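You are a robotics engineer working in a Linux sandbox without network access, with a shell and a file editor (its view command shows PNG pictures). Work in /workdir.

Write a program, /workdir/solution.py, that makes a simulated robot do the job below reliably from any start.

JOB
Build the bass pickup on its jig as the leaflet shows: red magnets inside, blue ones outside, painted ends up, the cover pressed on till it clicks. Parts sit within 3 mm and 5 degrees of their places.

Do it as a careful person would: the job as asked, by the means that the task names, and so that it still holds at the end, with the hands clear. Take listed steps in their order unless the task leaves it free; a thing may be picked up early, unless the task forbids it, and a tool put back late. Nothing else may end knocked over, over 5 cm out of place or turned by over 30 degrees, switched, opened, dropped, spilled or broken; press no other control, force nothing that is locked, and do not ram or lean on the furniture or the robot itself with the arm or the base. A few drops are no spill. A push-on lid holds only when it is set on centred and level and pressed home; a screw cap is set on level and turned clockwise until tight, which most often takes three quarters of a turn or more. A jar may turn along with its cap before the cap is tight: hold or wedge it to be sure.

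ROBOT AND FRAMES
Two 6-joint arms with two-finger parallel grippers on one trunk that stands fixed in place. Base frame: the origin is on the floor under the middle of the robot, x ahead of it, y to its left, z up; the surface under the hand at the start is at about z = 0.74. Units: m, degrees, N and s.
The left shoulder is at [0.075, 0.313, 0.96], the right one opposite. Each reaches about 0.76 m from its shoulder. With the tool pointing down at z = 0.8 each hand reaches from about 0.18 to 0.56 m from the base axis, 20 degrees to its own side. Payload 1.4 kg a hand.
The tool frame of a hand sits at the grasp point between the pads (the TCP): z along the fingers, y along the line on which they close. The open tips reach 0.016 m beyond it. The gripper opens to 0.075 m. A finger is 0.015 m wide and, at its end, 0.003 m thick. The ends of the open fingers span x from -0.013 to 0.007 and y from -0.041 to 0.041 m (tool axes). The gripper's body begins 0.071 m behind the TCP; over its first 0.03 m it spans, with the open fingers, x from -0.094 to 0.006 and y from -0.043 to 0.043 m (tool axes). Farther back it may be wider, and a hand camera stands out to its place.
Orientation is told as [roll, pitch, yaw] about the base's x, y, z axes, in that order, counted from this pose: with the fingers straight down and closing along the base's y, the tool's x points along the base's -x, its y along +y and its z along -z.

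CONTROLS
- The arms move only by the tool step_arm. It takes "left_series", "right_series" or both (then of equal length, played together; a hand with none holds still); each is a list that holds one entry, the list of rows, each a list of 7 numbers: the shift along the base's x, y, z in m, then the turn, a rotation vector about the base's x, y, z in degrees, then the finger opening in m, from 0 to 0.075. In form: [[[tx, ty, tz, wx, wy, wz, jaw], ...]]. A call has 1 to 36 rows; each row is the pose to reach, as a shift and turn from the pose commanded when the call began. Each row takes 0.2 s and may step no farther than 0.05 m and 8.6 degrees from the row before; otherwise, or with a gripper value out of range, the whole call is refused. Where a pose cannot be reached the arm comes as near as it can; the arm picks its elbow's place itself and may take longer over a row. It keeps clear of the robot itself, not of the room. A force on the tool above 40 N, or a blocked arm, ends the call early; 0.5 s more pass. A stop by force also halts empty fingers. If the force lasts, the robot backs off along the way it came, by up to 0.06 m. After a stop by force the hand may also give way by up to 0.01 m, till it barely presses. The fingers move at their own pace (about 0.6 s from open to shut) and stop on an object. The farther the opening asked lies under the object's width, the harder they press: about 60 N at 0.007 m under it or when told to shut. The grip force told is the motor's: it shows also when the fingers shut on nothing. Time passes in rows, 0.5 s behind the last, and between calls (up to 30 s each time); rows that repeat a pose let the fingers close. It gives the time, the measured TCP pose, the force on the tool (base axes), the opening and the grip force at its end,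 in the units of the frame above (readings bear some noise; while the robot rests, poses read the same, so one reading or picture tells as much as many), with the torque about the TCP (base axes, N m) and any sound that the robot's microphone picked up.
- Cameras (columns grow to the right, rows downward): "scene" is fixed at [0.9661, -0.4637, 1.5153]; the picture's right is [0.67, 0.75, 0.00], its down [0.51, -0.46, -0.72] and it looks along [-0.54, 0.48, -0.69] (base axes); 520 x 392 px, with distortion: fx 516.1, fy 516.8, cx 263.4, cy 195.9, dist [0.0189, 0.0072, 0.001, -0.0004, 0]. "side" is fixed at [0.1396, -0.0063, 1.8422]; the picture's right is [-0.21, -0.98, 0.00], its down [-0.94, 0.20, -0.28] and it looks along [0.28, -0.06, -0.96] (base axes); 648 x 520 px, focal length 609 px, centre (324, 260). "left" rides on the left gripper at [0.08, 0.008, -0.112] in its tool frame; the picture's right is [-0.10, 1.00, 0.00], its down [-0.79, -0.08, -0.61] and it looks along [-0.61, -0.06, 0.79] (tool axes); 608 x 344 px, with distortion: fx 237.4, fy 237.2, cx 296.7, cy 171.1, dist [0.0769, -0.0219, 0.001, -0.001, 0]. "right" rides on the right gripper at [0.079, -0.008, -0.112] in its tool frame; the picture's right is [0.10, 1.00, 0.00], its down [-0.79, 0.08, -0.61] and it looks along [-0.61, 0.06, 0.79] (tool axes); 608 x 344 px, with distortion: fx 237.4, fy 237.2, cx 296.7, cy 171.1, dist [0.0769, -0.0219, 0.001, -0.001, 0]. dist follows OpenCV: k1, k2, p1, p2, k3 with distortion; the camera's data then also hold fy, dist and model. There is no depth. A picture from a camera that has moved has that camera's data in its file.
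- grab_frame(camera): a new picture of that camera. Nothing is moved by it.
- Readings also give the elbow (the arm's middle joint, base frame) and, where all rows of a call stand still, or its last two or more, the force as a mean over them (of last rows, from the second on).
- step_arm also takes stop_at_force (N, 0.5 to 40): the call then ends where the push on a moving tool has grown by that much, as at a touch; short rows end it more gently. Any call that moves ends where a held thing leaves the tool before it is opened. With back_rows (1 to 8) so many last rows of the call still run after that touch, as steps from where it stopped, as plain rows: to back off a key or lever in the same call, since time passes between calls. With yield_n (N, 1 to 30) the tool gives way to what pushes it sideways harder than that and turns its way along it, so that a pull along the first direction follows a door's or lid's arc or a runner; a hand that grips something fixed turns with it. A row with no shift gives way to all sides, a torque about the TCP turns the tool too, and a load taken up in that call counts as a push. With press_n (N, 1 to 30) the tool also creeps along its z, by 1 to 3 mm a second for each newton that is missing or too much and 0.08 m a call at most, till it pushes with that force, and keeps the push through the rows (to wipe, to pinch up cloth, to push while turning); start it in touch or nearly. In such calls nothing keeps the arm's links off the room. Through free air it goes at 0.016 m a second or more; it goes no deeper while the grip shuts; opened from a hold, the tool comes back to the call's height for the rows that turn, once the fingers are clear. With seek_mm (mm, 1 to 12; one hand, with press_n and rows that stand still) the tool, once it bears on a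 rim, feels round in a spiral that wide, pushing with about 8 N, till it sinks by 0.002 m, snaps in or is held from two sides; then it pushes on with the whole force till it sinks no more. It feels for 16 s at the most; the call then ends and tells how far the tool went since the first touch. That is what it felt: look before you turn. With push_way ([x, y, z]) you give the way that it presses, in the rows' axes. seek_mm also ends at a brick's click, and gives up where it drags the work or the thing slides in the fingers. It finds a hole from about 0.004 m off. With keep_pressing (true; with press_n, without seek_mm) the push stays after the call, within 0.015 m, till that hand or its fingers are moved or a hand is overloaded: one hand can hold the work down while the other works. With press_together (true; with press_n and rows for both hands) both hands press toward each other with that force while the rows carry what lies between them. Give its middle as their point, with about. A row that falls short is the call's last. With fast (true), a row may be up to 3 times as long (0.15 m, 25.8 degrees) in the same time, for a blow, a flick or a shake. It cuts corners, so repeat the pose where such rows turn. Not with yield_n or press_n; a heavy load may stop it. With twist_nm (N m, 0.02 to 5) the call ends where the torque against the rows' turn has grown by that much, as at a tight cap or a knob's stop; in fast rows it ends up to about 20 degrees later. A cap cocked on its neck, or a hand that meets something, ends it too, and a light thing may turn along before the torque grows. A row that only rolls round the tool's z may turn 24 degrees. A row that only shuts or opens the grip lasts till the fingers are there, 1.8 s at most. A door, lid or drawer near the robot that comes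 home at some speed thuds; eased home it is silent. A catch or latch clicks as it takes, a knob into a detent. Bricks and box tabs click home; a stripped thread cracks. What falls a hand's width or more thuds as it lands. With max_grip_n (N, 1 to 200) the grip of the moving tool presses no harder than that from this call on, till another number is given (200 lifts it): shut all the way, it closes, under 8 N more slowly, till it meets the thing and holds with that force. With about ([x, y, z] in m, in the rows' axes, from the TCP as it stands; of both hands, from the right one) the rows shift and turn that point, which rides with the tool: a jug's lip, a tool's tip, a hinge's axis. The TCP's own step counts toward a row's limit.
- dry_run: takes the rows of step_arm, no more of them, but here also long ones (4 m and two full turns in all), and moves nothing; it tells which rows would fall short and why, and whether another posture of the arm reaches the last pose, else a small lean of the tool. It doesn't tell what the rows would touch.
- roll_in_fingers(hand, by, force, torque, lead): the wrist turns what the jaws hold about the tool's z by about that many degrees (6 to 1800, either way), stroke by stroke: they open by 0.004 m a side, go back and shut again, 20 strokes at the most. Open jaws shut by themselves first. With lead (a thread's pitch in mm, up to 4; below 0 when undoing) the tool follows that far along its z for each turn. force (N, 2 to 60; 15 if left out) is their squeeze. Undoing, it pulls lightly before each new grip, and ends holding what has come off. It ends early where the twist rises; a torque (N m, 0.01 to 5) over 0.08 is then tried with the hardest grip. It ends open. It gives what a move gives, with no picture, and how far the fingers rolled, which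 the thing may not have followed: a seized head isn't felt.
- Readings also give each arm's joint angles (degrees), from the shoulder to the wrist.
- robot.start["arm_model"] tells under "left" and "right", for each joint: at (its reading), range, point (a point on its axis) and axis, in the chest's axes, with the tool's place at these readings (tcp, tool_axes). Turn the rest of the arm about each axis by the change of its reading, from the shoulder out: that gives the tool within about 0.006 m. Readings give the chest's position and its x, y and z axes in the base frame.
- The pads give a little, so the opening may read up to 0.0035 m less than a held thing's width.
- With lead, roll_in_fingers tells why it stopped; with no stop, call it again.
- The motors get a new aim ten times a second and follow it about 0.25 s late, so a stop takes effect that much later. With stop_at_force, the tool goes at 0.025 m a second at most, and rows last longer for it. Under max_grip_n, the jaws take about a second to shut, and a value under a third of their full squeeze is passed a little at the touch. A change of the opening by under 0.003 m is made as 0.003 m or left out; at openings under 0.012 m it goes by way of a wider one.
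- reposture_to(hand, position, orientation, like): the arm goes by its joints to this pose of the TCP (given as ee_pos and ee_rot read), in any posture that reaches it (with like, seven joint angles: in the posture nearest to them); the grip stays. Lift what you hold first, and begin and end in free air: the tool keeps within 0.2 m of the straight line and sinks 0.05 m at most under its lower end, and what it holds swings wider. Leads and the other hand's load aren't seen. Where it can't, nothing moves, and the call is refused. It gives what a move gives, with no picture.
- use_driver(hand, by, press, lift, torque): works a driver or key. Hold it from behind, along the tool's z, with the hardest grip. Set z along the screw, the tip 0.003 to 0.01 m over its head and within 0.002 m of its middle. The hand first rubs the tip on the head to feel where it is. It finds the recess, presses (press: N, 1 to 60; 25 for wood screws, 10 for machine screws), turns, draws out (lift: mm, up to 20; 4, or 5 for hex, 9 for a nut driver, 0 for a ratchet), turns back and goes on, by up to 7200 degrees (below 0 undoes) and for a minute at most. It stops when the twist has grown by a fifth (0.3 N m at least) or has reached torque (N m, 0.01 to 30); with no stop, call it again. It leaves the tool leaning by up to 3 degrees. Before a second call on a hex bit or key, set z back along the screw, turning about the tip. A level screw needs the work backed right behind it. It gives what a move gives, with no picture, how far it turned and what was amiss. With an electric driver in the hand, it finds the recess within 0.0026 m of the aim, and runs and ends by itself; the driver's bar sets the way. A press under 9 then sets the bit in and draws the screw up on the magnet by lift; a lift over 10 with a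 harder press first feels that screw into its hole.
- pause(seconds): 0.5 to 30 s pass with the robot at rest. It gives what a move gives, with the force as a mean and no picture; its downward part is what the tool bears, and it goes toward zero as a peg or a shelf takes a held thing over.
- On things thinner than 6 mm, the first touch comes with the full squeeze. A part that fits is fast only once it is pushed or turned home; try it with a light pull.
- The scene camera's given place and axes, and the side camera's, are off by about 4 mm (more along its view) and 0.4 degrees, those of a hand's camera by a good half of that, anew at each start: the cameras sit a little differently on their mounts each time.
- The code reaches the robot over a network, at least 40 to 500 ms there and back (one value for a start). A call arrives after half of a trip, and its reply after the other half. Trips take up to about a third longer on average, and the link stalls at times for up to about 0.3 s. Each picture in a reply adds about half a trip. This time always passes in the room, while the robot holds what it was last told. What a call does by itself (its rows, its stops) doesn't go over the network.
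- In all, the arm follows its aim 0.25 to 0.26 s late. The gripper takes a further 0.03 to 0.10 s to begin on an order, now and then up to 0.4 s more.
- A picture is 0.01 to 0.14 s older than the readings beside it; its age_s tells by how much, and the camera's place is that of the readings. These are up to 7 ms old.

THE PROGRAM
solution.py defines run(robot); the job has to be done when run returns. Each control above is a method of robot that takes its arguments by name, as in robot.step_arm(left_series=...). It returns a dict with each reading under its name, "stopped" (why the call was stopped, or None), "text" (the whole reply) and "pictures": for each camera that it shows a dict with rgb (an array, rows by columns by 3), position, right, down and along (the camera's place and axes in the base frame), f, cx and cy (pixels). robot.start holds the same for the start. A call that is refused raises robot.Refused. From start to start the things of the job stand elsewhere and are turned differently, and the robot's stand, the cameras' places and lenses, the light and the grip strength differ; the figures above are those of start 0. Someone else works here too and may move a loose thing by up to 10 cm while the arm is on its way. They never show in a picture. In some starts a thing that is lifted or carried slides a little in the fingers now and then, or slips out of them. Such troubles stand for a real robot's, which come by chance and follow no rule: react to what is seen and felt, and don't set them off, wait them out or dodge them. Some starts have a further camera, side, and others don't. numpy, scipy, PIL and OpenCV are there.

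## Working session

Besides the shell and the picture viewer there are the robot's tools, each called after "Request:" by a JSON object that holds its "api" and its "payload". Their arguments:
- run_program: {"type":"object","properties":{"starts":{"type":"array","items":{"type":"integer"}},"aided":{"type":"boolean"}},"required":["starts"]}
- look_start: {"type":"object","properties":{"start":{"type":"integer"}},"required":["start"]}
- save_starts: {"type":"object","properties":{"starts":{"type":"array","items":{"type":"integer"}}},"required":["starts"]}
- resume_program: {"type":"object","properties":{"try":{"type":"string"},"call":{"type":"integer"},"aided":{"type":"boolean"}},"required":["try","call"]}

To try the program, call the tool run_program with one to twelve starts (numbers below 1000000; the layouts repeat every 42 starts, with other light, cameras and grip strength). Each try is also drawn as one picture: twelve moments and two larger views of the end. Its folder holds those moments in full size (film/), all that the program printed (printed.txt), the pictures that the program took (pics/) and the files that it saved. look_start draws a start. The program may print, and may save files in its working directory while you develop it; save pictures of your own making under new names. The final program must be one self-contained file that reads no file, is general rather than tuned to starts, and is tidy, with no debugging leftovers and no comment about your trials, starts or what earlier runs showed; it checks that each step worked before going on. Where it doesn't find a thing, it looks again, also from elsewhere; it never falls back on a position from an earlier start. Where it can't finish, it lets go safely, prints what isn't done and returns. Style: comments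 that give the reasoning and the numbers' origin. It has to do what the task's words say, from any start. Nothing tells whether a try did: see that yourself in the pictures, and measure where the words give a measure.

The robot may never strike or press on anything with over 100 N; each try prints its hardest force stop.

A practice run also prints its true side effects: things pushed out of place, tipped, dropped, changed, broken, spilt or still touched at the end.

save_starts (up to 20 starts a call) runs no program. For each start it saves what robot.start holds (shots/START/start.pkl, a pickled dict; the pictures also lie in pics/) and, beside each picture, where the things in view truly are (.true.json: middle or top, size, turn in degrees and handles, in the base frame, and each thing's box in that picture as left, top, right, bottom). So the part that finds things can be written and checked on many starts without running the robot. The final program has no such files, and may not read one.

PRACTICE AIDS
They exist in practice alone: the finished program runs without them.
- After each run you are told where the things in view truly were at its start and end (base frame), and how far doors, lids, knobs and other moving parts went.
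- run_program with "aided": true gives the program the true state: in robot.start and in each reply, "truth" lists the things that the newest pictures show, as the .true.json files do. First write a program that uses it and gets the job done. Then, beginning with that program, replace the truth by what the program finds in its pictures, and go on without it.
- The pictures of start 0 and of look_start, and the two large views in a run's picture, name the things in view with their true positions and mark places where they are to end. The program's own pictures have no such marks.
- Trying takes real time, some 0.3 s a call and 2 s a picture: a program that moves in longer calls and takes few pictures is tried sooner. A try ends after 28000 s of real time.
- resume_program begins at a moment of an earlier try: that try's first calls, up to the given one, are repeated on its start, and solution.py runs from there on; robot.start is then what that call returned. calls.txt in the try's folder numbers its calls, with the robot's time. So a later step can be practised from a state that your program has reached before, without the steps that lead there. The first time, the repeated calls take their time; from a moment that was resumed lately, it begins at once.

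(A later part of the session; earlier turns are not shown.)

```bash
cd /workdir && cat src/1_base.py src/2_view.py
```

```text
"""Builds the bass pickup on its jig: baseplate, coil, magnets, top plate, cover.

The holes leave about 0.3 mm of play and their lead-ins catch about 1 mm, while the arms'
readings are off by degrees and their joints stick and slip. So every part is measured by its
edges in a hand camera, and a held part is steered onto its seat as both are seen in one picture.

Lengths are in mm and angles in radians; they are converted only where the robot is called.
Poses are 4x4 matrices. A "twist" is a small move (shift, turn) in the moved thing's own axes.
"""
import re
from contextlib import suppress
from itertools import product

import cv2
import numpy as np
from scipy.linalg import block_diag
from scipy.ndimage import gaussian_filter1d
from scipy.spatial.transform import Rotation

DEG = np.pi / 180
TABLE = 740.0                       # height of the table top, from the task
UP = np.array([0.0, 0.0, 1.0])
inv = np.linalg.inv
norm = np.linalg.norm


class Trouble(Exception):
    """A step did not work out; the message says what was noticed."""


# ---------------------------------------------------------------- geometry

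def rigid(shift=(0, 0, 0), turn=(0, 0, 0)):
    """Pose(s) from shift(s) and rotation vector(s)."""
    shift, turn = np.broadcast_arrays(np.asarray(shift, float), np.asarray(turn, float))
    poses = np.tile(np.eye(4), shift.shape[:-1] + (1, 1))
    poses[..., :3, :3] = Rotation.from_rotvec(turn.reshape(-1, 3).copy()).as_matrix().reshape(shift.shape + (3,))
    poses[..., :3, 3] = shift
    return poses


def from_twist(twist):
    return rigid(twist[..., :3], twist[..., 3:])


def turn_of(pose):
    matrix = pose[..., :3, :3]
    return Rotation.from_matrix(matrix.reshape(-1, 3, 3).copy()).as_rotvec().reshape(matrix.shape[:-1])


def to_twist(pose):
    return np.concatenate([pose[..., :3, 3], turn_of(pose)], -1)


def apply(pose, points):
    """The points (n x 3) moved by one pose or by each of many."""
    return np.asarray(points, float) @ np.swapaxes(pose[..., :3, :3], -1, -2) + pose[..., None, :3, 3]


def point(pose, local):
    return pose[..., :3, :3] @ np.asarray(local, float) + pose[..., :3, 3]


def flat(x, y, z, yaw=0.0):
    return rigid((x, y, z), (0, 0, yaw))


def yaw_of(pose):
    return np.arctan2(pose[1, 0], pose[0, 0])


def tilt_of(pose):
    return np.arccos(np.clip(pose[..., 2, 2], -1, 1))


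def lifted(pose, height):
    return rigid((0, 0, height)) @ pose


def drawn_back(tool, distance):
    """The tool's pose(s) as nearly straight up as goes without moving along the closing line."""
    up = UP - tool[..., :3, 1] * tool[..., 2:3, 1]
    return rigid(distance * up / norm(up, axis=-1, keepdims=True)) @ tool


def carried(source, target):
    """The matrix that turns a twist of the source pose into that of a target fixed to it."""
    relative = inv(target) @ source
    turn = relative[:3, :3]
    return np.block([[turn, np.cross(relative[:3, 3], turn.T).T], [np.zeros((3, 3)), turn]])


def spread(*sigmas):
    """Covariance of a twist from three deviations in mm and three in degrees."""
    return np.diag(np.square(np.array(sigmas) * [1, 1, 1, DEG, DEG, DEG]))


FINGERS_DOWN = np.diag([-1.0, 1.0, -1.0, 1.0])      # the tool's axes at zero roll, pitch and yaw


def tool_pose(position, yaw=0.0, lean=0.0):
    """Fingers down, then leant about their closing line (above 0 the camera rises)."""
    return rigid(position, (0, 0, yaw)) @ rigid(turn=(0, lean, 0)) @ FINGERS_DOWN


# ---------------------------------------------------------------- what things look like

class Shape:
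    """A rigid thing as points on its edges. The origin is the middle of its underside, x runs
    along it and z is up. Each point has the edge's direction and the normals of the two faces
    that meet there, which tell from where the edge is seen. skin: points, with normals, that
    show its tint; halo: points just outside its outline, which should not."""

    def __init__(self, size, colour, corner=0.0, kind="plate"):
        self.size, self.colour, self.corner = np.array(size, float), colour, corner
        self.kind = kind            # "plate", or for a magnet "upright" or "lying"
        self.holes, self.posts, self.in_air, self.tint = [], [], self, colour
        self.tipping = None         # if it lies the wrong way up: a pose from which it falls over rightly
        self.swell = 0.15           # pixels by which blur may move the whole outline in or out
        self.edges, self.skin, self.halo = np.zeros((0, 17)), np.zeros((0, 6)), np.zeros((0, 6))

    def add_edge(self, points, along, face_a, face_b, crease=True, depth=0.0):
        """crease: shows also where both faces are in sight. depth: height of the wall under
        (or, below 0, over) the edge, whose other rim blurs into it when seen from above."""
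        columns = [np.broadcast_to(c, points.shape) for c in (points, along, face_a, face_b, -depth * UP)]
        extra = np.tile([float(crease), float(depth < 0)], (len(points), 1))
        self.edges = np.vstack([self.edges, np.hstack(columns + [extra])])

    def add_rim(self, points, normals, height, depth, crease, foot_shows):
        along = np.cross(UP, normals)
        self.add_edge(points + height * UP, along, UP, normals, crease, depth)
        if foot_shows:
            self.add_edge(points, along, -UP, normals, False, -depth)

    def fallen(self, tint, tipping):
        """Makes this the shape of a fallen part, which is righted by a turn about x or y (degrees)."""
        pose = rigid(turn=np.array(tipping + (0,)) * DEG)
        self.tint, self.tipping = tint, lifted(pose, -apply(pose, self.corners())[:, 2].min())
        return self

    def width_in(self, grasp):
        """Its size along the line on which the fingers close, with the tool at that pose in its axes."""
        return self.size[np.abs(grasp[..., :3, 1]).argmax(-1)]

    def corners(self, margin=0.0):
        half = self.size[:2] / 2 + margin
        return np.array([(a * half[0], b * half[1], z) for a in (-1, 1) for b in (-1, 1) for z in (0, self.size[2])])


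def ring(count):
    angles = (np.arange(count) + 0.5) * 2 * np.pi / count
    return np.c_[np.cos(angles), np.sin(angles), np.zeros(count)]


def rectangle(length, width, corner, pitch):
    """Points round a rectangle with round corners, and the outward normal at each."""
    inner = np.array([length / 2 - corner, width / 2 - corner, 0])
    normals = [ring(12)] if corner else []
    points = [np.sign(n) * inner + n * corner for n in normals]
    for axis in (0, 1):
        count = max(int(2 * inner[1 - axis] / pitch), min(7, int(inner[1 - axis])))
        run = np.outer((np.arange(count) + 0.5) / count * 2 - 1, np.eye(3)[1 - axis] * inner[1 - axis])
        for outward in (np.eye(3)[axis], -np.eye(3)[axis]):
            points.append(run + outward * (inner[axis] + corner))
            normals.append(np.tile(outward, (count, 1)))
    return np.vstack(points), np.vstack(normals)


def slab(size, corner, colour, holes=(), posts=(), shaded=True):
    """A plate with round corners, holes (x, y, radius) and posts on its top (x, y, length,
    width, height). shaded: its walls look unlike its top."""
    shape = Shape(size, colour, corner)
    shape.holes, shape.posts = holes, posts
    length, width, height = size
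    points, normals = rectangle(length, width, corner, length / 36)
    shape.halo = np.vstack([np.c_[points + margin * normals + z * UP, way * normals][start::4]
                            for margin, start in ((3, 0), (9, 2)) for z, way in ((0, 1), (height, -1))])
    shape.add_rim(points, normals, height, shaded * height, shaded, True)
    for x, y, radius in holes:
        outward = ring(14 if radius > 4 else 6)
        shape.add_rim(outward * radius + (x, y, 0), -outward, height, 0, shaded, not shaded)
    for x, y, long, wide, high in posts:
        if wide > 5:                # a pin is too thin for its two sides to be told apart
            points, normals = rectangle(long, wide, 0, 8)
            shape.add_rim(points + (x, y, 0), normals, height + high, 0, True, False)
    shape.skin = np.array([(x, y, height, *UP) for x in np.linspace(3 - length / 2, length / 2 - 3, 12)
                           for y in np.linspace(3 - width / 2, width / 2 - 3, 4)
                           if all(np.hypot(x - a, y - b) > radius + 1.5 for a, b, radius in holes)])
    return shape


def rod(length, colour, foot_shows=False, side_points=0):
    """A magnet: 12 mm thick, its painted end 4.6 mm long with a 1.2 mm chamfer."""
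    shape = Shape((12, 12, length), colour, 6, "upright")
    shape.swell, out = 0.5, ring(24)
    along, slope = np.cross(UP, out), (out + UP) / np.sqrt(2)
    shape.add_edge(out * 4.8 + length * UP, along, UP, slope, False)
    shape.add_edge(out * 4.2 + length * UP, along, out - 0.45 * UP, out - 0.45 * UP)    # where, seen aslant, the shade changes
    shape.add_edge(out * 6 + (length - 1.2) * UP, along, slope, out, False)
    shape.add_edge(out * 6 + (length - 4.6) * UP, along, out, out)
    for radius, height in [(6, length - 2.9)] + [(5.6, height) for height in np.linspace(1.5, length - 6, side_points)]:
        shape.add_edge(out * radius + height * UP, UP, out + 0.13 * along, out - 0.13 * along, False)
    if foot_shows:
        shape.add_edge(out * 5.5, along, -UP, out, False)
    shape.skin = np.vstack([np.c_[out * 3 + length * UP, out * 0 + UP], np.c_[out * 6 + (length - 2.5) * UP, out]])
    shape.halo = np.vstack([np.c_[out * 8 + (length - 7) * UP, out], np.c_[out * 8 + length * UP, -out]])
    return shape


def upright_rod(length, colour):
    """Upright, the bare steel mirrors the table and gives no edges to trust. In the air its
    foot stands out from what is behind it."""
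    shape = rod(length, colour)
    shape.in_air = rod(length, colour, foot_shows=True)
    return shape


def lying_rod(length, colour):
    """On its side, with the painted end toward -x, its steel mirrors the ceiling. That shows which
    way it points, and tells it from other things of its paint's colour.
    The hand can lean by under 40 degrees either way at the table, so it is let go 14 degrees
    short of upright, on its foot's rim. It would topple from 23 degrees on; from 14 it rights itself."""
    shape, pose = rod(length, colour, foot_shows=True, side_points=16), rigid((length / 2, 0, 6), (0, -np.pi / 2, 0))
    shape.size, shape.corner, shape.kind = shape.size[::-1], 0.0, "lying"
    shape.edges[:, :15] = (shape.edges[:, :15].reshape(-1, 3) @ pose[:3, :3].T).reshape(-1, 15)
    shape.edges[:, :3] += pose[:3, 3]
    bare = np.linspace(7 - length / 2, length / 2 - 2, 6)
    shape.skin = np.array([(x, y, 11.6, *UP) for x in bare for y in (-1.5, 0, 1.5)])
    shape.halo = np.array([(x, y, 8, *UP) for x in bare for y in (-10, 10)]
                          + [(x, y, 11.6, *UP) for x in (2 - length / 2, length / 2 + 4) for y in (-2, 0, 2)])
    return shape.fallen("steel", (0, 76))


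def postures(plate, under, hollow=False):
    """How a thick plate may lie after a fall: upright, upside down or on its side. It topples on
    from 102 degrees end over end and from 38 degrees sideways, so it is turned some 10 more."""
    length, width, height = plate.size
    over = slab(plate.size, plate.corner, plate.colour, [] if hollow else plate.holes)
    if hollow:
        points, normals = rectangle(length - 5.4, width - 5.4, plate.corner - 2.7, length / 36)
        over.add_rim(points, -normals, height, 0, True, False)
    return [plate, over.fallen(under, (0, 112)), slab((length, height, width), 0, plate.colour).fallen(plate.colour, (50, 0))]


# Sizes are as measured on the parts; the leaflet gives the order and the colours.
BORES = (-29.25, -9.75, 9.75, 29.25)
JIG = slab((159.3, 88.6, 15), 0, "grey", posts=[(x, 0, 4, 4, 12) for x in (-58, 58)])
BASEPLATE = slab((130.2, 42.2, 5), 5.4, "brass", [(x, 0, 2.25) for x in (-58, 58)], [(x, 0, 3.5, 3.5, 10) for x in (-42, 42)])
COIL = slab((94.6, 29.25, 14), 7.6, "copper", [(x, 0, 6.15) for x in BORES] + [(x, 0, 1.95) for x in (-42, 42)])
TOP_PLATE = slab((96, 30, 4), 6.35, "black", [(x, 0, 6.5) for x in BORES], shaded=False)
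COVER = slab((103, 37.1, 21), 5.3, "cream", [(x, 0, 6.75) for x in BORES])
POSTURES = {"copper": postures(COIL, "black"), "cream": postures(COVER, "shaded cream", hollow=True)}
UPRIGHT_MAGNET = {"blue": upright_rod(23, "blue"), "red": upright_rod(26, "red")}
LYING_MAGNET = {"blue": lying_rod(23, "blue"), "red": lying_rod(26, "red")}
PLATE_BOARD = slab((200, 149.5, 10), 6.3, "slate", posts=[(-33, y, 121.6, 7.7, 7) for y in (-19.5, 31.4)])
MAGNET_BOARD = slab((170, 135, 12), 6.7, "slate", [(x, -30, 6.6) for x in (-66, -22, 22, 66)])
MAGNET_HOLE_DEPTH = 7.0
WEIGHT = {"brass": 2.3, "copper": 1.4, "black": 0.15, "cream": 0.25, "red": 0.2, "blue": 0.2}     # N

# Colours as logarithms relative to the table's wood, which takes out each camera's cast and gain.
# The ranges are those measured on the parts, glare included. "Pink" is red + 0.65 blue: the
# wood's grain leaves it unchanged, so it tells pale brass and copper from the table.
COLOURS = {     # red/green, blue/green, pink, green
    "wood": ((-0.08, 0.13), (-0.16, 0.13), (-0.045, 0.06), (-0.8, 0.25)),
    "grey": ((-0.26, -0.08), (0.2, 0.46), (-0.02, 0.12), (-0.9, 0.6)),
    "paper": ((-0.26, -0.08), (0.16, 0.46), (-0.06, 0.12), (-0.6, 0.8)),
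    "slate": ((-0.5, -0.24), (0.3, 0.6), (-0.15, 0.03), (-1.0, 0.2)),
    "brass": ((-0.17, 0.3), (-0.85, 0.19), (-0.5, -0.045), (-1.0, 0.7)),
    "copper": ((-0.1, 0.7), (-0.45, 0.3), (0.07, 0.5), (-1.5, 0.6)),
    "cream": ((-0.24, -0.09), (0.13, 0.33), (-0.06, 0.06), (0.06, 0.8)),
    "shaded cream": ((-0.24, -0.07), (-0.06, 0.33), (-0.1, 0.05), (-0.7, 0.8)),
    "steel": ((-0.24, -0.09), (0.2, 0.44), (0.01, 0.1), (-2.0, 0.6)),
    "black": ((-0.33, 0.0), (0.1, 0.55), (-0.1, 0.2), (-2.5, -0.6)),
    "red": ((0.2, 3.0), (0.05, 0.8), (0.42, 4.0), (-3.3, 0.2)),
    "blue": ((-2.0, -0.2), (0.62, 2.0), (-0.5, 0.5), (-2.5, 0.2)),
}
COLOUR_SOFTNESS = np.float32([0.03, 0.04, 0.02, 0.1])

# One finger in the tool's axes, measured from pictures of it, as cross-sections from the tip
# back: z, x of its back edge, x of its front (camera) edge, thickness.
FINGER = np.array([(16, -9, 6, 2.9), (5, -14, 6, 4.9), (-11.3, -26, 6, 7.85), (-23, -39, 6, 12.7),
                   (-38, -60, 6, 19), (-50, -95, 7, 23.5), (-66, -95, 7, 25)], float)
TIP_CORNERS = np.array([(6.0, 0, 16), (-9, 0, 16)])     # the line on which the fingers end
FINGERTIP = TIP_CORNERS.mean(0)


def lower_corner(lean):
    return TIP_CORNERS[1 * (lean > 0)]


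def finger_section(z, gap, side):
    """The corners of a finger's cross-section: inner back, inner front, outer front, outer back."""
    back, front, thick = (np.interp(-z, -FINGER[:, 0], column) for column in FINGER.T[1:])
    inner, outer = side * gap / 2, side * (gap / 2 + thick)
    return np.array([(back, inner, z), (front, inner, z), (front, outer, z), (back, outer, z)])


def finger_shape(gap):
< truncated lines 299-373 >
...       self.centre = np.array([picture["cx"], picture["cy"]])
        self.distortion = np.array(picture.get("dist", np.zeros(5)), float)
        self.clear = self._not_gripper(*gripper) if gripper else np.ones(self.image.shape[:2], np.float32)
        self.tones, self.wood = self._tones(wood)
        self.held, self._likeness = [], {}      # held: the shape and pose of a part in the hand
        blurred = cv2.GaussianBlur(self.image, (0, 0), 1.3)
        across, down = (cv2.Sobel(blurred, -1, a, 1 - a) / 8 for a in (1, 0))
        self.slopes = np.dstack([(a * b).sum(2) * self.clear for a, b in ((across, across), (across, down), (down, down))])

    def project(self, points):
        """Pixels of points given in the camera's axes."""
        depth = np.maximum(points[..., 2], 1.0)
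        x, y = points[..., 0] / depth, points[..., 1] / depth
        square = np.minimum(x * x + y * y, 3.0)         # the lens model folds back outside the picture
        k1, k2, p1, p2, k3 = self.distortion
        radial = 1 + square * (k1 + square * (k2 + square * k3))
        return np.stack([x * radial + 2 * p1 * x * y + p2 * (square + 2 * x * x),
                         y * radial + 2 * p2 * x * y + p1 * (square + 2 * y * y)], -1) * self.focal + self.centre

    def pixels(self, points):
        """Pixels of points given in the room."""
        return self.project((np.asarray(points) - self.pose[:3, 3]) @ self.pose[:3, :3])

    def ground(self, pixel, height):
        """The point in the room at that height which the pixel shows."""
        ray = np.array([0.0, 0.0, 100.0])
        for _ in range(12):
            ray[:2] += 0.85 * ray[2] * (pixel - self.project(ray)) / self.focal
        ray = self.pose[:3, :3] @ ray
        return self.pose[:3, 3] + ray * (height - self.pose[2, 3]) / min(ray[2], -1e-3)

    def _not_gripper(self, mount, gap):
        solids = [np.array([(x, y, z) for x in (-95, 9) for y in (-57, 57) for z in (-61, -75)])]
        for side in (-1, 1):
            sections = [finger_section(z, gap, side) for z in FINGER[:, 0]]
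            solids += [np.vstack(pair) for pair in zip(sections, sections[1:])]
        mask = np.ones(self.image.shape[:2], np.uint8)
        for solid in solids:
            outline = self.project(apply(inv(mount), solid)).round().astype(np.int32)
            cv2.fillConvexPoly(mask, cv2.convexHull(outline), 0)
        return cv2.erode(mask, np.ones((5, 5)), borderValue=0).astype(np.float32)

    def _tones(self, wood):
        """Each pixel's colour relative to the wood. The wood's hue is taken from a picture that
        is mostly table and then handed on; its brightness follows the camera's exposure."""
        red, green, blue = np.log(cv2.GaussianBlur(self.image, (0, 0), 0.7) + 4).transpose(2, 0, 1)
        tones = np.dstack([red - green, blue - green, green])
        open_tones = tones[self.clear > 0]
        if wood is None:
            wood = np.median(open_tones[open_tones[:, 0] - open_tones[:, 1] > 0.25], 0)
        wooden = open_tones[(np.abs(open_tones - wood) < (0.07, 0.12, 0.7)).all(1)]
        if len(wooden) > 5000:
            wood = np.r_[wood[:2], np.percentile(wooden[:, 2], 65)]
        red, blue, green = (tones - wood).astype(np.float32).transpose(2, 0, 1)
        return np.dstack([red, blue, red + 0.65 * blue, green]), wood

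    def likeness(self, colour):
        """How well each pixel matches a colour, from 0 to 1."""
        if colour not in self._likeness:
            low, high = np.float32(COLOURS[colour]).T
            inside = np.minimum(self.tones - low, high - self.tones) / COLOUR_SOFTNESS
            self._likeness[colour] = np.clip(0.5 + 0.5 * inside.min(2), 0, 1) * self.clear
        return self._likeness[colour]

    def shows(self, points, blockers=()):
        """Which points (camera axes) are in the picture and behind neither the gripper nor one
        of the blockers (shape, pose in the camera), each taken as a box."""
        shown = (sample(self.clear, self.project(points)) > 0.99) & (points[:, 2] > 30)
        shown &= (points[:, :2] ** 2).sum(1) < 2.9 * points[:, 2] ** 2
        for shape, pose in blockers:
            back = inv(pose)
            rays = points @ back[:3, :3].T + 1e-9
            low, high = shape.corners(1.5)[[0, -1]] + [0.5 * UP, -0.7 * UP]
            a, b = (low - back[:3, 3]) / rays, (high - back[:3, 3]) / rays
            enter, leave = np.minimum(a, b).max(1), np.maximum(a, b).min(1)
            shown &= ~((enter < leave) & (enter < 1) & (leave > 0))
        return shown

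    def outline(self, shape, pose, blockers=()):
        """The shape's edge points in sight: in its own axes, their pixels, the edge's normal in the
        picture, their weights, the share they make of all that face the camera, and the side of
        each normal that lies outside the shape."""
        local, along, face_a, face_b, wall = np.split(shape.edges[:, :15], 5, 1)
        crease, foot = shape.edges[:, 15:].T > 0
        to_eye = inv(pose)[:3, 3] - local
        sees_a, sees_b = (face_a * to_eye).sum(1) > 0, (face_b * to_eye).sum(1) > 0
        pixels = self.project(apply(pose, local))
        run = self.project(apply(pose, local + 0.1 * along)) - pixels
        normals = run[:, ::-1] * (1, -1) / (norm(run, axis=1, keepdims=True) + 1e-9)
        # Rims less than 3.5 pixels apart blur into one edge, which lies less surely at the upper one.
        apart = np.abs(((self.project(apply(pose, local + wall)) - pixels) * normals).sum(1)) * sees_b
        merged = (apart < 3.5) & (apart > 0)
        weights = np.where(merged, 1 / (1 + (apart / 0.8) ** 2), np.where(foot, 0.3, 1.0))
        facing = ((sees_a != sees_b) | (sees_a & crease)) & ~(merged & foot)
        points = apply(pose, local)
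        keep = facing & self.shows(points, blockers)
        outward = np.sign(((self.project(apply(pose, local + face_a + face_b)) - pixels) * normals).sum(1)) * (sees_a != sees_b)
        return local[keep], pixels[keep], normals[keep], weights[keep], keep.sum() / max(facing.sum(), 1), outward[keep]

    def edge_offsets(self, pixels, normals, reach):
        """How far along each normal the likeliest edge lies, and its steepness (levels per pixel)."""
        offsets = np.arange(-reach - 3, reach + 3.01, 0.5)
        sideways = np.array([-1.0, 0.0, 1.0])[:, None, None] * (normals[:, ::-1] * (1, -1))
        lines = (pixels + sideways)[:, :, None] + offsets[:, None] * normals[:, None]
        profiles = sample(self.image, lines, cv2.INTER_CUBIC, cv2.BORDER_REPLICATE).mean(0)
        steep = 2 * norm(gaussian_filter1d(profiles, 1.4, axis=1, order=1), axis=2)[:, 5:-5]
        offsets = offsets[6:-6]
        before, here, after = steep[:, :-2], steep[:, 1:-1], steep[:, 2:]
        peaks = here * ((here >= before) & (here > after))
        best = np.arange(len(pixels)), (peaks * np.exp(-0.5 * (offsets / reach) ** 2)).argmax(1)
        bend = np.minimum(before[best] - 2 * here[best] + after[best], -1e-6)
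        return offsets[best[1]] + np.clip(0.25 * (before[best] - after[best]) / bend, -0.25, 0.25), peaks[best]

    def facing(self, surface, pose, blockers):
        """Those of the points (with normals) that are in sight."""
        points, normals = np.split(surface, 2, 1)
        return points[(((inv(pose)[:3, 3] - points) * normals).sum(1) > 0) & self.shows(apply(pose, points), blockers)]

    def colour_at(self, colour, poses, points):
        if colour is None or len(points) == 0:
            return 0.5
        return sample(self.likeness(colour), self.project(apply(poses, points))).mean(-1)

    def search(self, shape, pose, covariance, blockers):
        """The pose, within the covariance, that best fits the patch of colour and the blurred
        edges. Found by drawing many poses and narrowing in on the best of them. The colour
        pulls from afar and so leads at first; the edges are more exact and take over."""
        random = np.random.default_rng(0)
        mean, scatter, stiffness = np.zeros(6), 1.5 * covariance, inv(covariance)
        for count, lead in zip((900, 600, 500, 400, 300, 300, 250, 200, 200, 150, 150, 150), np.linspace(1, 0.2, 12)):
            middle = pose @ from_twist(mean)
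            local, _, normals = self.outline(shape, middle, blockers)[:3]
            if len(local) < 8:
                break
            local, (across, down) = local[::1 + len(local) // 110], normals[::1 + len(local) // 110].T
            twists = mean + random.standard_normal((count, 6)) @ np.linalg.cholesky(scatter).T
            poses = pose @ from_twist(twists)
            slopes = sample(self.slopes, self.project(apply(poses, local)))
            steep = np.sqrt(np.abs(slopes[..., 0] * across ** 2 + 2 * slopes[..., 1] * across * down + slopes[..., 2] * down ** 2))
            inside, outside = (self.colour_at(shape.tint, poses, self.facing(surface, middle, blockers))
                               for surface in (shape.skin, shape.halo))
            scores = (steep / (steep + 8)).mean(1) + lead * (inside - outside) - 0.004 * ((twists @ stiffness) * twists).sum(1)
            best = twists[np.argsort(-scores)[:max(count // 20, 20)]]
            mean, scatter = best.mean(0), 0.75 * np.cov(best.T) + 0.25 * scatter
        return pose @ from_twist(mean)

    def polish(self, shape, start, expected, covariance, blockers):
        """Robust least squares on the edges from the start pose, held toward the expected one.
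        The outline's swell is a seventh unknown, lest it pass for nearness."""
        pose, nudges = start, np.eye(6) * [0.01, 0.01, 0.01, 1e-4, 1e-4, 1e-4]
        stiffness = block_diag(inv(covariance), shape.swell ** -2)
        for reach in (3.0, 2.0, 1.5, 1.5):
            local, pixels, normals, weights, seen, outward = self.outline(shape, pose, blockers)
            if len(local) < 8:
                return Fit(expected)
            offsets, steep = self.edge_offsets(pixels, normals, reach)
            moved = self.project(apply(pose @ from_twist(nudges), local)) - pixels
            slopes = np.c_[(moved * normals).sum(2).T / np.diag(nudges), outward]
            # Neighbouring points share their errors, so all together count as 30 of 0.25 pixel.
            trust = weights * np.clip((steep - 3) / 9, 0, 1) * min(1, 30 / len(local)) / 0.25 ** 2
            prior, change = np.r_[to_twist(inv(expected) @ pose), 0], np.zeros(7)
            for width in reach * np.array([0.6, 0.4, 0.3, 0.25, 0.25]):
                robust = trust / (1 + ((offsets - slopes @ change) / width) ** 2)
                told = slopes.T @ (slopes * robust[:, None])
                change = np.linalg.solve(told + stiffness, slopes.T @ (robust * offsets) - stiffness @ prior)
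            pose = pose @ from_twist(change[:6])
        information = told[:6, :6] - np.outer(told[6, :6], told[6, :6]) / (told + stiffness)[6, 6]
        found = (np.abs(offsets - slopes @ change) < 0.5 + 0.3 / np.sqrt(weights)) & (steep > 4)
        colour = self.colour_at(shape.tint, pose, self.facing(shape.skin, pose, blockers))
        note_swell(self, shape, change[6])
        return Fit(pose, information, np.average(found, weights=np.sqrt(weights)), colour, seen)

    def fit(self, shape, expected, covariance, blockers=()):
        """Measures a shape that is expected at a pose (camera axes) with that covariance."""
        near = self.polish(shape, expected, expected, covariance, blockers)
        if near.seen == 0 or near.edges > 0.9:
            return near
        far = self.polish(shape, self.search(shape, expected, covariance, blockers), expected, covariance, blockers)
        return far if far.merit > near.merit else near

    def spots(self, colour):
        """The middles of lone patches of a colour that have about the size of a magnet's end, and
        a mask of those that are twice as long: the patch plugs nearby have the magnets' colours."""
        likeness = self.likeness(colour)
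        count, labels, boxes, middles = cv2.connectedComponentsWithStats((likeness > 0.5).astype(np.uint8))
        spots, streaks = [], []
        for label in range(1, count):
            if boxes[label, 4] < 6:
                continue
            rows, columns = np.nonzero(labels == label)
            middle = self.ground(middles[label], TABLE + 18)
            sight = self.pose[:3, 3] - middle
            across = np.cross(sight, self.pose[:3, 1]) / norm(np.cross(sight, self.pose[:3, 1]))
            axes = self.pixels(middle + [across, np.cross(sight, across) / norm(sight)]) - middles[label]
            extent = 4 * np.sqrt(np.linalg.eigvalsh(np.cov((np.c_[columns, rows] @ inv(axes)).T)).clip(0))
            if 8 < extent[1] < 18 and extent[0] > 2.5:
                spots.append(middles[label])
            elif extent[1] > 24:
                streaks.append(label)
        return np.array(spots).reshape(-1, 2), cv2.dilate(np.float32(np.isin(labels, streaks)), np.ones((3, 3)))


def top_view(views, colour, height):
    """A map of the table at a height: +1 where the views show the colour, -1 where they show
    bare wood, -0.3 for other things (which may lie on top) and 0 where none of them sees."""
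    total, count = np.zeros(PLAN.shape[:2], np.float32), np.zeros(PLAN.shape[:2], np.float32)
    for view in views:
        pixels = view.pixels(np.dstack([PLAN, np.full(PLAN.shape[:2], height)]))
        total += sample(1.3 * view.likeness(colour) - 0.7 * view.likeness("wood") - 0.3 * view.clear, pixels)
        count += sample(view.clear, pixels)
    return total / np.maximum(count, 1)


def patches(views, shape, height, count, free=True):
    """The level poses at that height in which the shape's top best covers its tint, with
    something else all round it, best first. Their y points away from the robot, as the boards'
    does. free: the cells in which it may lie."""
    length, width, thickness = shape.size
    plan = np.where(free, top_view(views, shape.tint, height + thickness), -0.3)
    radius = int((np.hypot(length, width) / 2 + 14) / PLAN_STEP)
    x, y = np.mgrid[-radius:radius + 1, -radius:radius + 1] * PLAN_STEP
    yaws, scores = np.arange(-180, 0, 7.5) * DEG, []
    for yaw in yaws:
        outside = np.maximum(np.abs(x * np.cos(yaw) + y * np.sin(yaw)) - length / 2,
                             np.abs(y * np.cos(yaw) - x * np.sin(yaw)) - width / 2)
        body, rim = (outside < -1) & (outside > -25), (outside > 2) & (outside < 12)
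        scores.append(cv2.filter2D(plan, -1, body / body.sum(), borderType=cv2.BORDER_CONSTANT)
                      - cv2.filter2D(plan.clip(-0.4), -1, rim / rim.sum(), borderType=cv2.BORDER_CONSTANT))
    best, turn, found = np.max(scores, 0) * free, np.argmax(scores, 0), []
    while len(found) < count and best.max() > 0.25:
        cell = np.unravel_index(best.argmax(), best.shape)
        found.append(flat(*PLAN[cell], height, yaws[turn[cell]]))
        best[norm(PLAN - PLAN[cell], axis=2) < 0.8 * width] = 0
    return found
```

```bash
cd /workdir && sed -n 295,321p src/1_base.py; sed -n 1,56p src/2_view.py; cat src/2b_belief.py
```

```text
    return np.array([(back, inner, z), (front, inner, z), (front, outer, z), (back, outer, z)])


def finger_shape(gap):
    """The outline of the open fingers' ends as their own camera sees it. The inner line is that
    of a rounded edge, so it has its own measured points."""
    shape = Shape((0, 0, 0), None)
    facing = np.array([1.0, 0, 0])
    for side in (-1, 1):
        inner = [(np.interp(z, (-18, 0, 3, 12), (-28.7, -17.3, -14.9, -6.7)), side * gap / 2, z) for z in range(10, -13, -2)]
        outer = [finger_section(z, gap, side)[2] for z in range(13, -30, -3)]
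        end = [(5.9, side * (gap / 2 + y), 16) for y in np.linspace(1.2, 2, 5)]
        for line in map(np.array, (inner, outer, end)):
            shape.add_edge(line, np.gradient(line, axis=0), facing, -facing)
    return shape


def hand_spheres(*gaps):
    """Spheres (middle, radius) that fill the hand, in the tool's axes, with the fingers at each of
    the gaps. Body and camera are larger than measured by a few mm, to keep that far off."""
    spheres = [(x, y, -82, 22) for x in (-77, -45, -12) for y in (-37, 0, 37)]
    spheres += [(45, 0, -110, 22), (97, 8, -113, 28), (97, -8, -113, 28), (-44, 0, -130, 40)]
    for gap, z in product(gaps, (14.5, 10, 5, -1, -8, -17, -28, -40, -52)):
        (back, inner, _), _, (front, outer, _), _ = finger_section(z, gap, 1)
        radius = (outer - inner) / 2
        spheres += [(x, side * (inner + radius), z, radius) for x in np.linspace(back + radius, front - radius, 4) for side in (-1, 1)]
    return np.array(spheres)


# ---------------------------------------------------------------- pictures

PLAN_STEP = 2.0                     # mm per cell in top views of the table
PLAN_X = np.arange(220.0, 800.0, PLAN_STEP)
PLAN_Y = np.arange(-640.0, 640.0, PLAN_STEP)
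PLAN = np.stack(np.meshgrid(PLAN_X, PLAN_Y, indexing="ij"), -1)


def sample(image, pixels, smooth=cv2.INTER_LINEAR, border=cv2.BORDER_CONSTANT):
    """The image's values at pixels (... x n x 2)."""
    if pixels.size == 0:
        return np.zeros(pixels.shape[:-1] + image.shape[2:])
    grid = np.clip(pixels, -99, 9999).astype(np.float32).reshape(-1, pixels.shape[-2], 2)
    return cv2.remap(image, grid, None, smooth, borderMode=border).reshape(pixels.shape[:-1] + image.shape[2:])


class Fit:
    """Where a shape lies in a camera: pose, what the edges tell of its twist (an inverse
    covariance), the share of its edges and of its colour that were found, and the share in sight."""

    def __init__(self, pose, information=np.zeros((6, 6)), edges=0.0, colour=0.0, seen=0.0):
        self.pose, self.information = pose, information
        self.edges, self.colour, self.seen = edges, colour, seen
        self.surprise = 0.0         # squared deviations from the expected pose, if there is one

    @property
    def good(self):
        return self.edges > 0.55 and self.colour > 0.25 and self.seen > 0.2 and self.surprise < 50

    @property
    def merit(self):
        return (self.edges + 0.3 * self.colour) * min(self.seen + 0.5, 1)


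class Placed:
    """Something that has a pose in the room."""
    pose = None

    def nudge(self, twist):
        self.pose = self.pose @ from_twist(twist)


class View(Placed):
    """One picture of a hand camera. pose is the camera's best known place in the room. With
    gripper (the camera's pose on the tool, the opening) the hand's own parts are left out."""

    def __init__(self, picture, gripper=None, wood=None):
        self.image = np.asarray(picture["rgb"], np.float32)
        self.focal = np.array([picture["f"], picture.get("fy", picture["f"])])
        self.centre = np.array([picture["cx"], picture["cy"]])
        self.distortion = np.array(picture.get("dist", np.zeros(5)), float)
        self.clear = self._not_gripper(*gripper) if gripper else np.ones(self.image.shape[:2], np.float32)
        self.tones, self.wood = self._tones(wood)
        self.held, self._likeness = [], {}      # held: the shape and pose of a part in the hand


# ---------------------------------------------------------------- what is believed

class Belief:
    """One Kalman filter over all that is in doubt: the joints' offsets, the things' poses and
    the cameras' poses in the pictures still in use. Each such item has six numbers and a method
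    nudge. Whatever is measured in a picture thus also corrects the arm that took it."""

    def __init__(self):
        self.items, self.doubt = [], np.zeros((0, 0))

    def slots(self, item):
        return 6 * self.items.index(item) + np.arange(6)

    def rates(self, *sources):
        rates = np.zeros((6, len(self.doubt)))
        for item, block in sources:
            rates[:, self.slots(item)] = block
        return rates

    def drop(self, item):
        if item in self.items:
            self.doubt = np.delete(np.delete(self.doubt, self.slots(item), 0), self.slots(item), 1)
            self.items.remove(item)

    def add(self, item, covariance, *sources):
        """Takes in an item with a doubt of its own and that of its sources (item, rates)."""
        self.drop(item)
        rates = self.rates(*sources)
        shared = rates @ self.doubt
        self.doubt = np.block([[self.doubt, shared.T], [shared, shared @ rates.T + covariance]])
        self.items.append(item)

    def loosen(self, item, covariance):
        self.doubt[np.ix_(self.slots(item), self.slots(item))] += covariance

    def fade(self, offsets, kept):
        offsets.values = offsets.values * kept
        self.doubt[self.slots(offsets)] *= kept
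        self.doubt[:, self.slots(offsets)] *= kept
        self.loosen(offsets, offsets.covariance * (1 - kept ** 2))

    def between(self, view, thing):
        """How the thing's pose in the view depends on all items, and its covariance. To that
        comes what a fit is off by however sharp the picture, more so from afar."""
        rates = self.rates((thing, np.eye(6)), (view, -carried(view.pose, thing.pose)))
        distance = norm((view.pose - thing.pose)[:3, 3])
        return rates, rates @ self.doubt @ rates.T + spread(0.1, 0.1, 0.2, 0.3, 0.15, 0.1) * (distance / 150) ** 2

    def learn(self, view, thing, fit):
        """Takes in a fit that was held toward the expected pose with the covariance above."""
        rates, covariance = self.between(view, thing)
        gain, rest = self.doubt @ rates.T, fit.pose
        for _ in range(2):          # twice, as large turns are not quite linear
            weighed = np.linalg.solve(covariance, to_twist(inv(thing.pose) @ view.pose @ rest))
            for item, change in zip(self.items, (gain @ weighed).reshape(-1, 6)):
                item.nudge(change)
            rest = rest @ from_twist((rates @ gain - covariance) @ weighed)
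        self.doubt -= gain @ fit.information @ inv(covariance @ fit.information + np.eye(6)) @ gain.T
        self.doubt = (self.doubt + self.doubt.T) / 2
```

```bash
cd /workdir && cat src/3_arm.py
```

```text
# ---------------------------------------------------------------- the arms

JOINTS = [0, 1, 3, 4, 5, 6]         # of the seven readings the third is no joint

# How far each joint trails its aim while it slides (friction over stiffness), as measured.
LAG = np.array([0.45, 1.35, 0.8, 0.7, 0.72, 0.65]) * DEG
SHOULDER, WRIST = np.eye(6)[1], np.array([0, 0, 0, 1, 1, 1])
STIFFNESS = np.array([80, 80, 80, 10, 10, 10]) * 1000.0     # N mm per radian, from pushes on the table


class Offsets:
    """What is to be added to the readings of six joints."""

    def __init__(self, covariance):
        self.values, self.covariance = np.zeros(6), covariance

    def nudge(self, change):
        self.values = self.values + change


class Arm:
    """One arm: its kinematics, its camera, and moves that allow for the joints' friction."""

    def __init__(self, robot, name, belief):
        self.robot, self.name, self.belief, self.side = robot, name, belief, 1 if name == "left" else -1
        start = robot.start
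        model, chest = start["arm_model"][name], np.eye(4)
        chest[:3, :3], chest[:3, 3] = np.transpose(start["chest axes"]), 1000 * np.array(start["chest position"])
        self.zero, self.limits = (np.array(model[key])[JOINTS] * DEG for key in ("at", "range"))
        self.points = apply(chest, 1000 * np.array(model["point"])[JOINTS])
        self.axes = np.array(model["axis"])[JOINTS] @ chest[:3, :3].T
        self.axes /= norm(self.axes, axis=1, keepdims=True)
        self.generators = np.zeros((6, 4, 4))
        self.generators[:, :3, :3] = np.cross(np.eye(3), self.axes[:, None])
        self.generators[:, :3, 3] = np.cross(self.points, self.axes)
        self.rest = chest @ rigid(1000 * np.array(model["tcp"]), turn_of(np.transpose(model["tool_axes"])))

        # The readings are off by a few mm but by up to 6 degrees at the fingertips, as the task
        # says. Fixed joint offsets of that effect explain it, but for a share that goes with posture.
        working = np.array([10, 45, 70, 65, 90, 10]) * DEG
        per_twist = inv(self.rates(self.forward(working)[0], working))
        self.bias = Offsets(per_twist @ spread(4, 4, 4, 2.2, 2.8, 3) @ per_twist.T)
        self.sag = Offsets(np.eye(6) * (0.3 * DEG) ** 2)
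        for offsets in (self.bias, self.sag):
            belief.add(offsets, offsets.covariance)
        self.snapped = False                # whether a snap has been heard
        self.take_reading(start)
        self.aim, self.last_seen = self.q.copy(), (self.q.copy(), 0.0)
        self.command, self.command_known = self.forward(self.q)[0], False
        self.lags = np.array([LAG, LAG])    # backward and forward
        self.opening, self.wood = 75.0, None
        self.load = self.hold = self.gripped = None     # the part in the hand; its pose on the tool now and at first
        self.told_mounts, self.mount, self.mount_seen = [], None, False
        self.take_picture(start["pictures"][name])

    # -- kinematics

    def forward(self, q):
        """The tool's pose at joint angles q (... x 6), and each joint's axis and a point on it."""
        pose, axes, points = np.eye(4), [], []
        angles = (q - self.zero)[..., None, None]
        for j, generator in enumerate(self.generators):
            angle = angles[..., j, :, :]
            pose = pose @ (np.eye(4) + np.sin(angle) * generator + (1 - np.cos(angle)) * (generator @ generator))
            axes.append(pose[..., :3, :3] @ self.axes[j])
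            points.append(point(pose, self.points[j]))
        return pose @ self.rest, np.stack(axes, -2), np.stack(points, -2)

    def inverse(self, poses, q=None):
        """Joint angles for the pose(s), regardless of limits, and how far they miss (mm).
        Without a first guess it starts from a bent arm that points at the pose. Steps are
        damped by the error itself, lest they fold the elbow over."""
        if q is None:
            reach = poses[..., :2, 3] - self.points[0, :2]
            swing = -np.arctan2(reach[..., 1], reach[..., 0])
            roll = swing + np.arctan2(poses[..., 0, 1], poses[..., 1, 1])
            q = np.stack(np.broadcast_arrays(swing, 50 * DEG, 75 * DEG, 55 * DEG, 90 * DEG, roll), -1)
        for _ in range(25):
            pose, axes, points = self.forward(q)
            error = np.concatenate([(poses - pose)[..., :3, 3], 200 * turn_of(poses @ np.swapaxes(pose * [1, 1, 1, 0], -1, -2))], -1)
            if np.abs(error).max() < 0.01:
                break
            rates = np.concatenate([np.cross(axes, pose[..., None, :3, 3] - points), 200 * axes], -1)
            damping = (5 + 0.4 * (error ** 2).sum(-1))[..., None, None] * np.eye(6)
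            q = q + np.linalg.solve(rates @ np.swapaxes(rates, -1, -2) + damping, rates @ error[..., None])[..., 0]
        return (q + np.pi) % (2 * np.pi) - np.pi, norm(error, axis=-1)

    def true(self, q=None):
        """The true joint angles at the readings q (by default the present ones)."""
        return (self.q if q is None else q) + self.bias.values + self.sag.values

    def pose(self, q=None):
        """Where the tool truly is when the joints read q."""
        return self.forward(self.true(q))[0]

    def rates(self, target, angles):
        """The twist of a pose that rides with the tool, per unit turn of each joint."""
        _, axes, points = self.forward(angles)
        return np.hstack([np.cross(axes, target[:3, 3] - points) @ target[:3, :3], axes @ target[:3, :3]]).T

    def joints(self, poses, near=None):
        """The readings at which the tool is truly at the pose(s), and the room left to the
        nearest limit in degrees (below 0: out of reach). The elbow is straight at 14 degrees;
        within 12 degrees of that it no longer governs the reach, so that counts as its limit."""
        shift = self.bias.values + self.sag.values
        q, miss = self.inverse(poses, None if near is None else near + shift)
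        q = q - shift
        low, high = q + np.minimum(shift, 0), q + np.maximum(shift, 0)      # of reading and true angle
        room = np.minimum(low - self.limits[:, 0], self.limits[:, 1] - high).min(-1)
        room = np.minimum(room, (low[..., 2] - 26 * DEG) / 2)
        return q, np.where(miss < 0.5, room / DEG, -99.0)

    def spheres(self, q, in_tool):
        """Spheres that ride with the tool, in the room, and the wrist's motor on either side."""
        pose, axes, _ = self.forward(self.true(q))
        motors = point(pose, (-44, 0, -166))[..., None, :] + np.array([[-65], [65]]) * axes[..., 4:5, :]
        middles = np.concatenate([apply(pose, in_tool[:, :3]), motors], -2)
        return np.concatenate([middles, np.broadcast_to(np.r_[in_tool[:, 3], 36, 36][:, None], middles.shape[:-1] + (1,))], -1)

    # -- readings and pictures

    def call(self, control, **arguments):
        try:
            return getattr(self.robot, control)(**arguments)
        except self.robot.Refused as refusal:
            raise Trouble(f"{control} was refused: {refusal}") from None

    def take_reading(self, reply):
        self.reply = reply
        self.q = np.array(reply[self.name + "_joint angles"])[JOINTS] * DEG
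        self.gap = 1000 * reply[self.name + "_finger_gap"]
        self.snapped |= bool(re.search("heard:.*(snap|click)", reply.get("text", "")))

    def take_picture(self, picture):
        """The camera's place, as told with a picture, shows whether a joint has slipped since the
        last reading. Its told place on the tool is the mean of all so far. It truly sits a few mm
        off that; its picture of the wide open fingers tells by how much."""
        axes = np.transpose([picture["right"], picture["down"], picture["along"]])
        camera = rigid(1000 * np.array(picture["position"]), turn_of(axes))
        tool = self.forward(self.q)[0]
        self.told_mounts.append(to_twist(inv(tool) @ camera))
        told = from_twist(np.mean(self.told_mounts, 0))
        rates, doubt = self.rates(tool, self.q), spread(0.4, 0.4, 0.4, 0.03, 0.03, 0.03) / (0.15 * DEG) ** 2
        self.q = self.q + rates.T @ np.linalg.solve(rates @ rates.T + doubt, to_twist(inv(tool) @ camera @ inv(told)))
        if not self.mount_seen:
            fit = View(picture).fit(finger_shape(self.gap), inv(told), spread(2.5, 2.5, 2.5, 0.1, 0.1, 0.1))
            self.mount_seen = self.gap > 70 and fit.edges > 0.85
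            self.mount = inv(fit.pose) if self.mount_seen else told

    def look(self):
        """Takes a picture. The share of the offsets that goes with posture and load fades as
        these change; the baseplate's weight about doubles it."""
        picture = self.call("grab_frame", camera=self.name)["pictures"][self.name]
        self.take_picture(picture)
        (q, weight), self.last_seen = self.last_seen, (self.q.copy(), self.weight)
        self.sag.covariance = np.eye(6) * ((0.3 + 0.13 * self.weight) * DEG) ** 2
        self.belief.fade(self.sag, np.exp(-0.015 - np.abs(self.q - q).max() / (40 * DEG) - abs(self.weight - weight) / 2))
        view = View(picture, (self.mount, self.gap), self.wood)
        view.pose, self.wood = self.pose() @ self.mount, view.wood
        rates = self.rates(view.pose, self.true())
        self.belief.add(view, spread(0.05, 0.05, 0.05, 0.01, 0.01, 0.01), (self.bias, rates), (self.sag, rates))
        return view

    # -- moves

    def send(self, aims, **options):
        """Gives the joints these aims, one per row. Returns whether all rows ran."""
        chain = [self.aim]
        for aim in aims:            # a row may be 50 mm and 8.6 degrees long
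            step = to_twist(inv(self.forward(chain[-1])[0]) @ self.forward(aim)[0])
            chain += list(np.linspace(chain[-1], aim, int(max(norm(step[:3]) / 45, norm(step[3:]) / (7.5 * DEG))) + 2)[1:])
        chain = np.array(chain[1:])
        while len(chain):           # a call has 36 rows at most, and its turns stay unambiguous
            poses = self.forward(chain[:36])[0]
            turns = turn_of(poses @ inv(self.command)) / DEG
            count = np.r_[norm(turns, axis=1) > 100, True].argmax()
            rows = np.c_[(poses - self.command)[:, :3, 3] / 1000, turns, np.full(len(poses), self.opening / 1000)]
            self.take_reading(self.call("step_arm", **{self.name + "_series": [rows[:count].tolist()]}, **options))
            self.aim, self.command, chain = chain[count - 1], poses[count - 1], chain[count:]
            if self.reply["stopped"] or "out of reach" in self.reply["text"]:
                self.aim, self.command, self.command_known = self.q.copy(), self.forward(self.q)[0], False
                return False
        return True

    def follow(self, path, pace=30.0, free=True):
        """Goes along a path of readings at up to pace mm a row, easing in and out. Each joint's
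        aim leads by its lag, so that the joint itself keeps to the path. The lags differ by a third
        between arms and postures, so they are learnt from moves that end in free air."""
        path = np.vstack([self.q, path])
        poses = self.forward(path)[0]
        steps = to_twist(inv(poses[:-1]) @ poses[1:])
        along = np.r_[0, np.cumsum(np.maximum(norm(steps[:, :3], axis=1), 250 * norm(steps[:, 3:], axis=1)) + 1e-6)]
        count = int(1.3 * along[-1] / pace) + 4
        speeds = np.minimum(np.minimum(np.arange(1, count + 1) / 2, np.arange(count, 0, -1) ** 2 / 16), 1)
        marks = np.r_[0, np.cumsum(speeds)] / speeds.sum() * along[-1]
        rows = np.transpose([np.interp(marks, along, joint) for joint in path.T])
        aims, ways, runs = [], np.zeros(6), np.zeros(6)
        for row, step in zip(rows[1:], np.diff(rows, axis=0)):
            ways = np.where(np.abs(step) > 0.01 * DEG, np.sign(step), ways)
            runs = np.where(runs * ways > 0, runs, 0) + step
            aims.append(self.within_limits(row + self.bearing(row) + ways * self.lags[(ways > 0) * 1, range(6)]))
        done = self.send(aims + aims[-1:])
        if done and free:
            self.learn_lags(0.3 * np.array([-1 * (runs < -0.8 * DEG), runs > 0.8 * DEG]) * (rows[-1] - self.q))
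        return done

    def learn_lags(self, changes):
        self.lags = np.clip(self.lags + changes, 0.3 * LAG, 2 * LAG)

    def lead(self, q, local, force):
        """How far the aims must lead the joints to exert a force at a point of the tool."""
        pose, axes, points = self.forward(self.true(q))
        return (np.cross(point(pose, local) - points, force) * axes).sum(1) / STIFFNESS

    @property
    def load_width(self):
        return self.load.shape.width_in(inv(self.hold))

    @property
    def weight(self):
        return WEIGHT[self.load.shape.colour] if self.load else 0.0

    def bearing(self, q):
        """The lead that bears the part in the hand; the robot bears its own weight by itself."""
        return self.lead(q, self.hold[:3, 3], self.weight * UP) if self.load else np.zeros(6)

    def settle_command(self):
        """Rows count from the commanded pose, which isn't told. At the start and after a stop of
        either arm it is near the measured one; a move by the joints to there makes it exact."""
        if not self.command_known:
            self.aim, self.command, self.command_known = self.q.copy(), self.forward(self.q)[0], True
            angles = Rotation.from_matrix((self.command @ FINGERS_DOWN)[:3, :3]).as_euler("xyz", degrees=True)
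            with suppress(Trouble):         # it is refused close to the robot's body
                self.take_reading(self.call("reposture_to", hand=self.name, position=(self.command[:3, 3] / 1000).tolist(),
                                            orientation=angles.tolist(), like=self.reply[self.name + "_joint angles"]))

    def within_limits(self, q):
        return np.clip(q, *(self.limits + [0.3 * DEG, -0.3 * DEG]).T)

    def within_reach(self, pose):
        """The pose, drawn toward the shoulder as far as it takes to reach it with ease, or else
        best. Within 290 mm of the trunk's axis the wrist might meet the robot's body."""
        poses = rigid(np.outer(np.linspace(0, 0.5, 26), (self.points[0] - pose[:3, 3]) * (1, 1, 0))) @ pose
        return poses[np.where(norm(poses[:, :2, 3], axis=1) > 290, np.minimum(self.joints(poses)[1], 7), -999).argmax()]

    def line(self, start, end):
        """The readings along the straight line between two poses, without those that take a
        straight elbow, and as far as the limits allow."""
        turn, shift = turn_of(end @ inv(start)), (end - start)[:3, 3]
        shares = np.linspace(0, 1, int(norm(shift) / 12) + 3)[1:, None]
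        poses = rigid(turn=shares * turn) @ start
        poses[:, :3, 3] = start[:3, 3] + shares * shift
        q, room = self.joints(poses)
        return self.within_limits(q[(room > -99) & (q[:, 2] > 20 * DEG)])

    def slide_to(self, pose, pace=12.0, free=True):
        return self.follow(np.vstack([self.q, self.line(self.pose(), pose)]), pace, free)

    def trim(self, change):
        """Turns wrist joints by less than they would jump if simply told to. Their aims swing
        about the goal, ever less, which leaves them within 0.15 degrees of it. The other joints
        are aimed at where they are, so they stick."""
        goal, moving = self.q + change, change != 0
        swings = np.r_[np.linspace(2.2, 1, 13) * (-1) ** np.arange(13), 0]
        leads = (self.lags[1] - self.lags[0]) / 2 + np.outer(swings, LAG)
        done = self.send(self.within_limits(goal + self.bearing(goal) + leads * moving))
        self.learn_lags(0.5 * np.outer((-1, 1), (goal - self.q) * moving))
        return done

    def dip(self, angle):
        """Lowers the hand by the shoulder alone."""
        aims = self.q + self.bearing(self.q) + np.outer([0.5, 0.85, 1, 1], SHOULDER * angle) + SHOULDER * self.lags[1]
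        return self.send(self.within_limits(aims))

    def pushing(self, q, local, force):
        """The aims with which a point of the tool presses down. The joints are so soft that a
        hard push takes a command far beyond the tool, and at 150 mm the arm counts as blocked.
        So the push slants as much as it takes to stay under that, up to what friction holds."""
        def aims(vector):
            return self.within_limits(q + self.lead(q, local, vector) + SHOULDER * self.lags[1])

        def beyond(vector):
            return (self.forward(aims(vector))[0] - self.forward(q)[0])[:3, 3]

        outward = -beyond(-force * UP) * (1, 1, 0)
        for slant in np.arange(0, 0.51, 0.025):
            vector = force * (slant * outward / norm(outward) - UP)
            if norm(beyond(vector)) < 138:
                break
        note_swell(self, None, (slant, norm(beyond(vector))))
        return aims(vector)

    def push(self, local, force, change=np.zeros(6), wiggle=0.0):
        """Presses down with a point of the tool, on what it touches or nearly so. With wiggle the
        wrist's aims go round meanwhile. At 2 lags that only frees the joints to yield to a lead-in;
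        from there the circles swell to so many lags, each worth 0.6 N, and shrink again."""
        aim, count = self.pushing(self.q + change, local, force), int(4 + 4 * wiggle) if wiggle else 1
        rounds, widths = np.arange(count) * np.pi / 2, 2 + (wiggle - 2) * np.sin(np.linspace(0, np.pi, count))
        circles = np.c_[np.zeros((count, 3)), widths * np.cos(rounds), widths * np.sin(rounds), 2 * np.cos(0.75 * rounds)]
        return self.send(self.within_limits(np.vstack([np.linspace(self.aim, aim, 4)[1:], aim + circles * LAG * (wiggle > 0), aim])))

    def ease(self):
        """Takes back any push."""
        return self.send(self.within_limits(np.linspace(self.aim, self.q + self.bearing(self.q), 5)[1:]))

    def grip(self, opening, **options):
        """Moves the fingers alone, with the joints at ease; the rows give them time."""
        self.opening = float(np.clip(opening, 0, 75))
        return self.send([self.within_limits(self.q)] * 4, **options)

    def body(self):
        """Spheres that fill the hand and points on the part in it, in the tool's axes."""
        spheres = hand_spheres(max(self.gap, self.opening))
        if self.load is None:
            return spheres
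        length, width, height = self.load.shape.size
        box = [(x, y, z) for x in np.linspace(-length / 2, length / 2, 9) for y in (-width / 2, 0, width / 2) for z in (0, height)]
        return np.vstack([spheres, np.c_[apply(self.hold, box), np.zeros(len(box))]])
```

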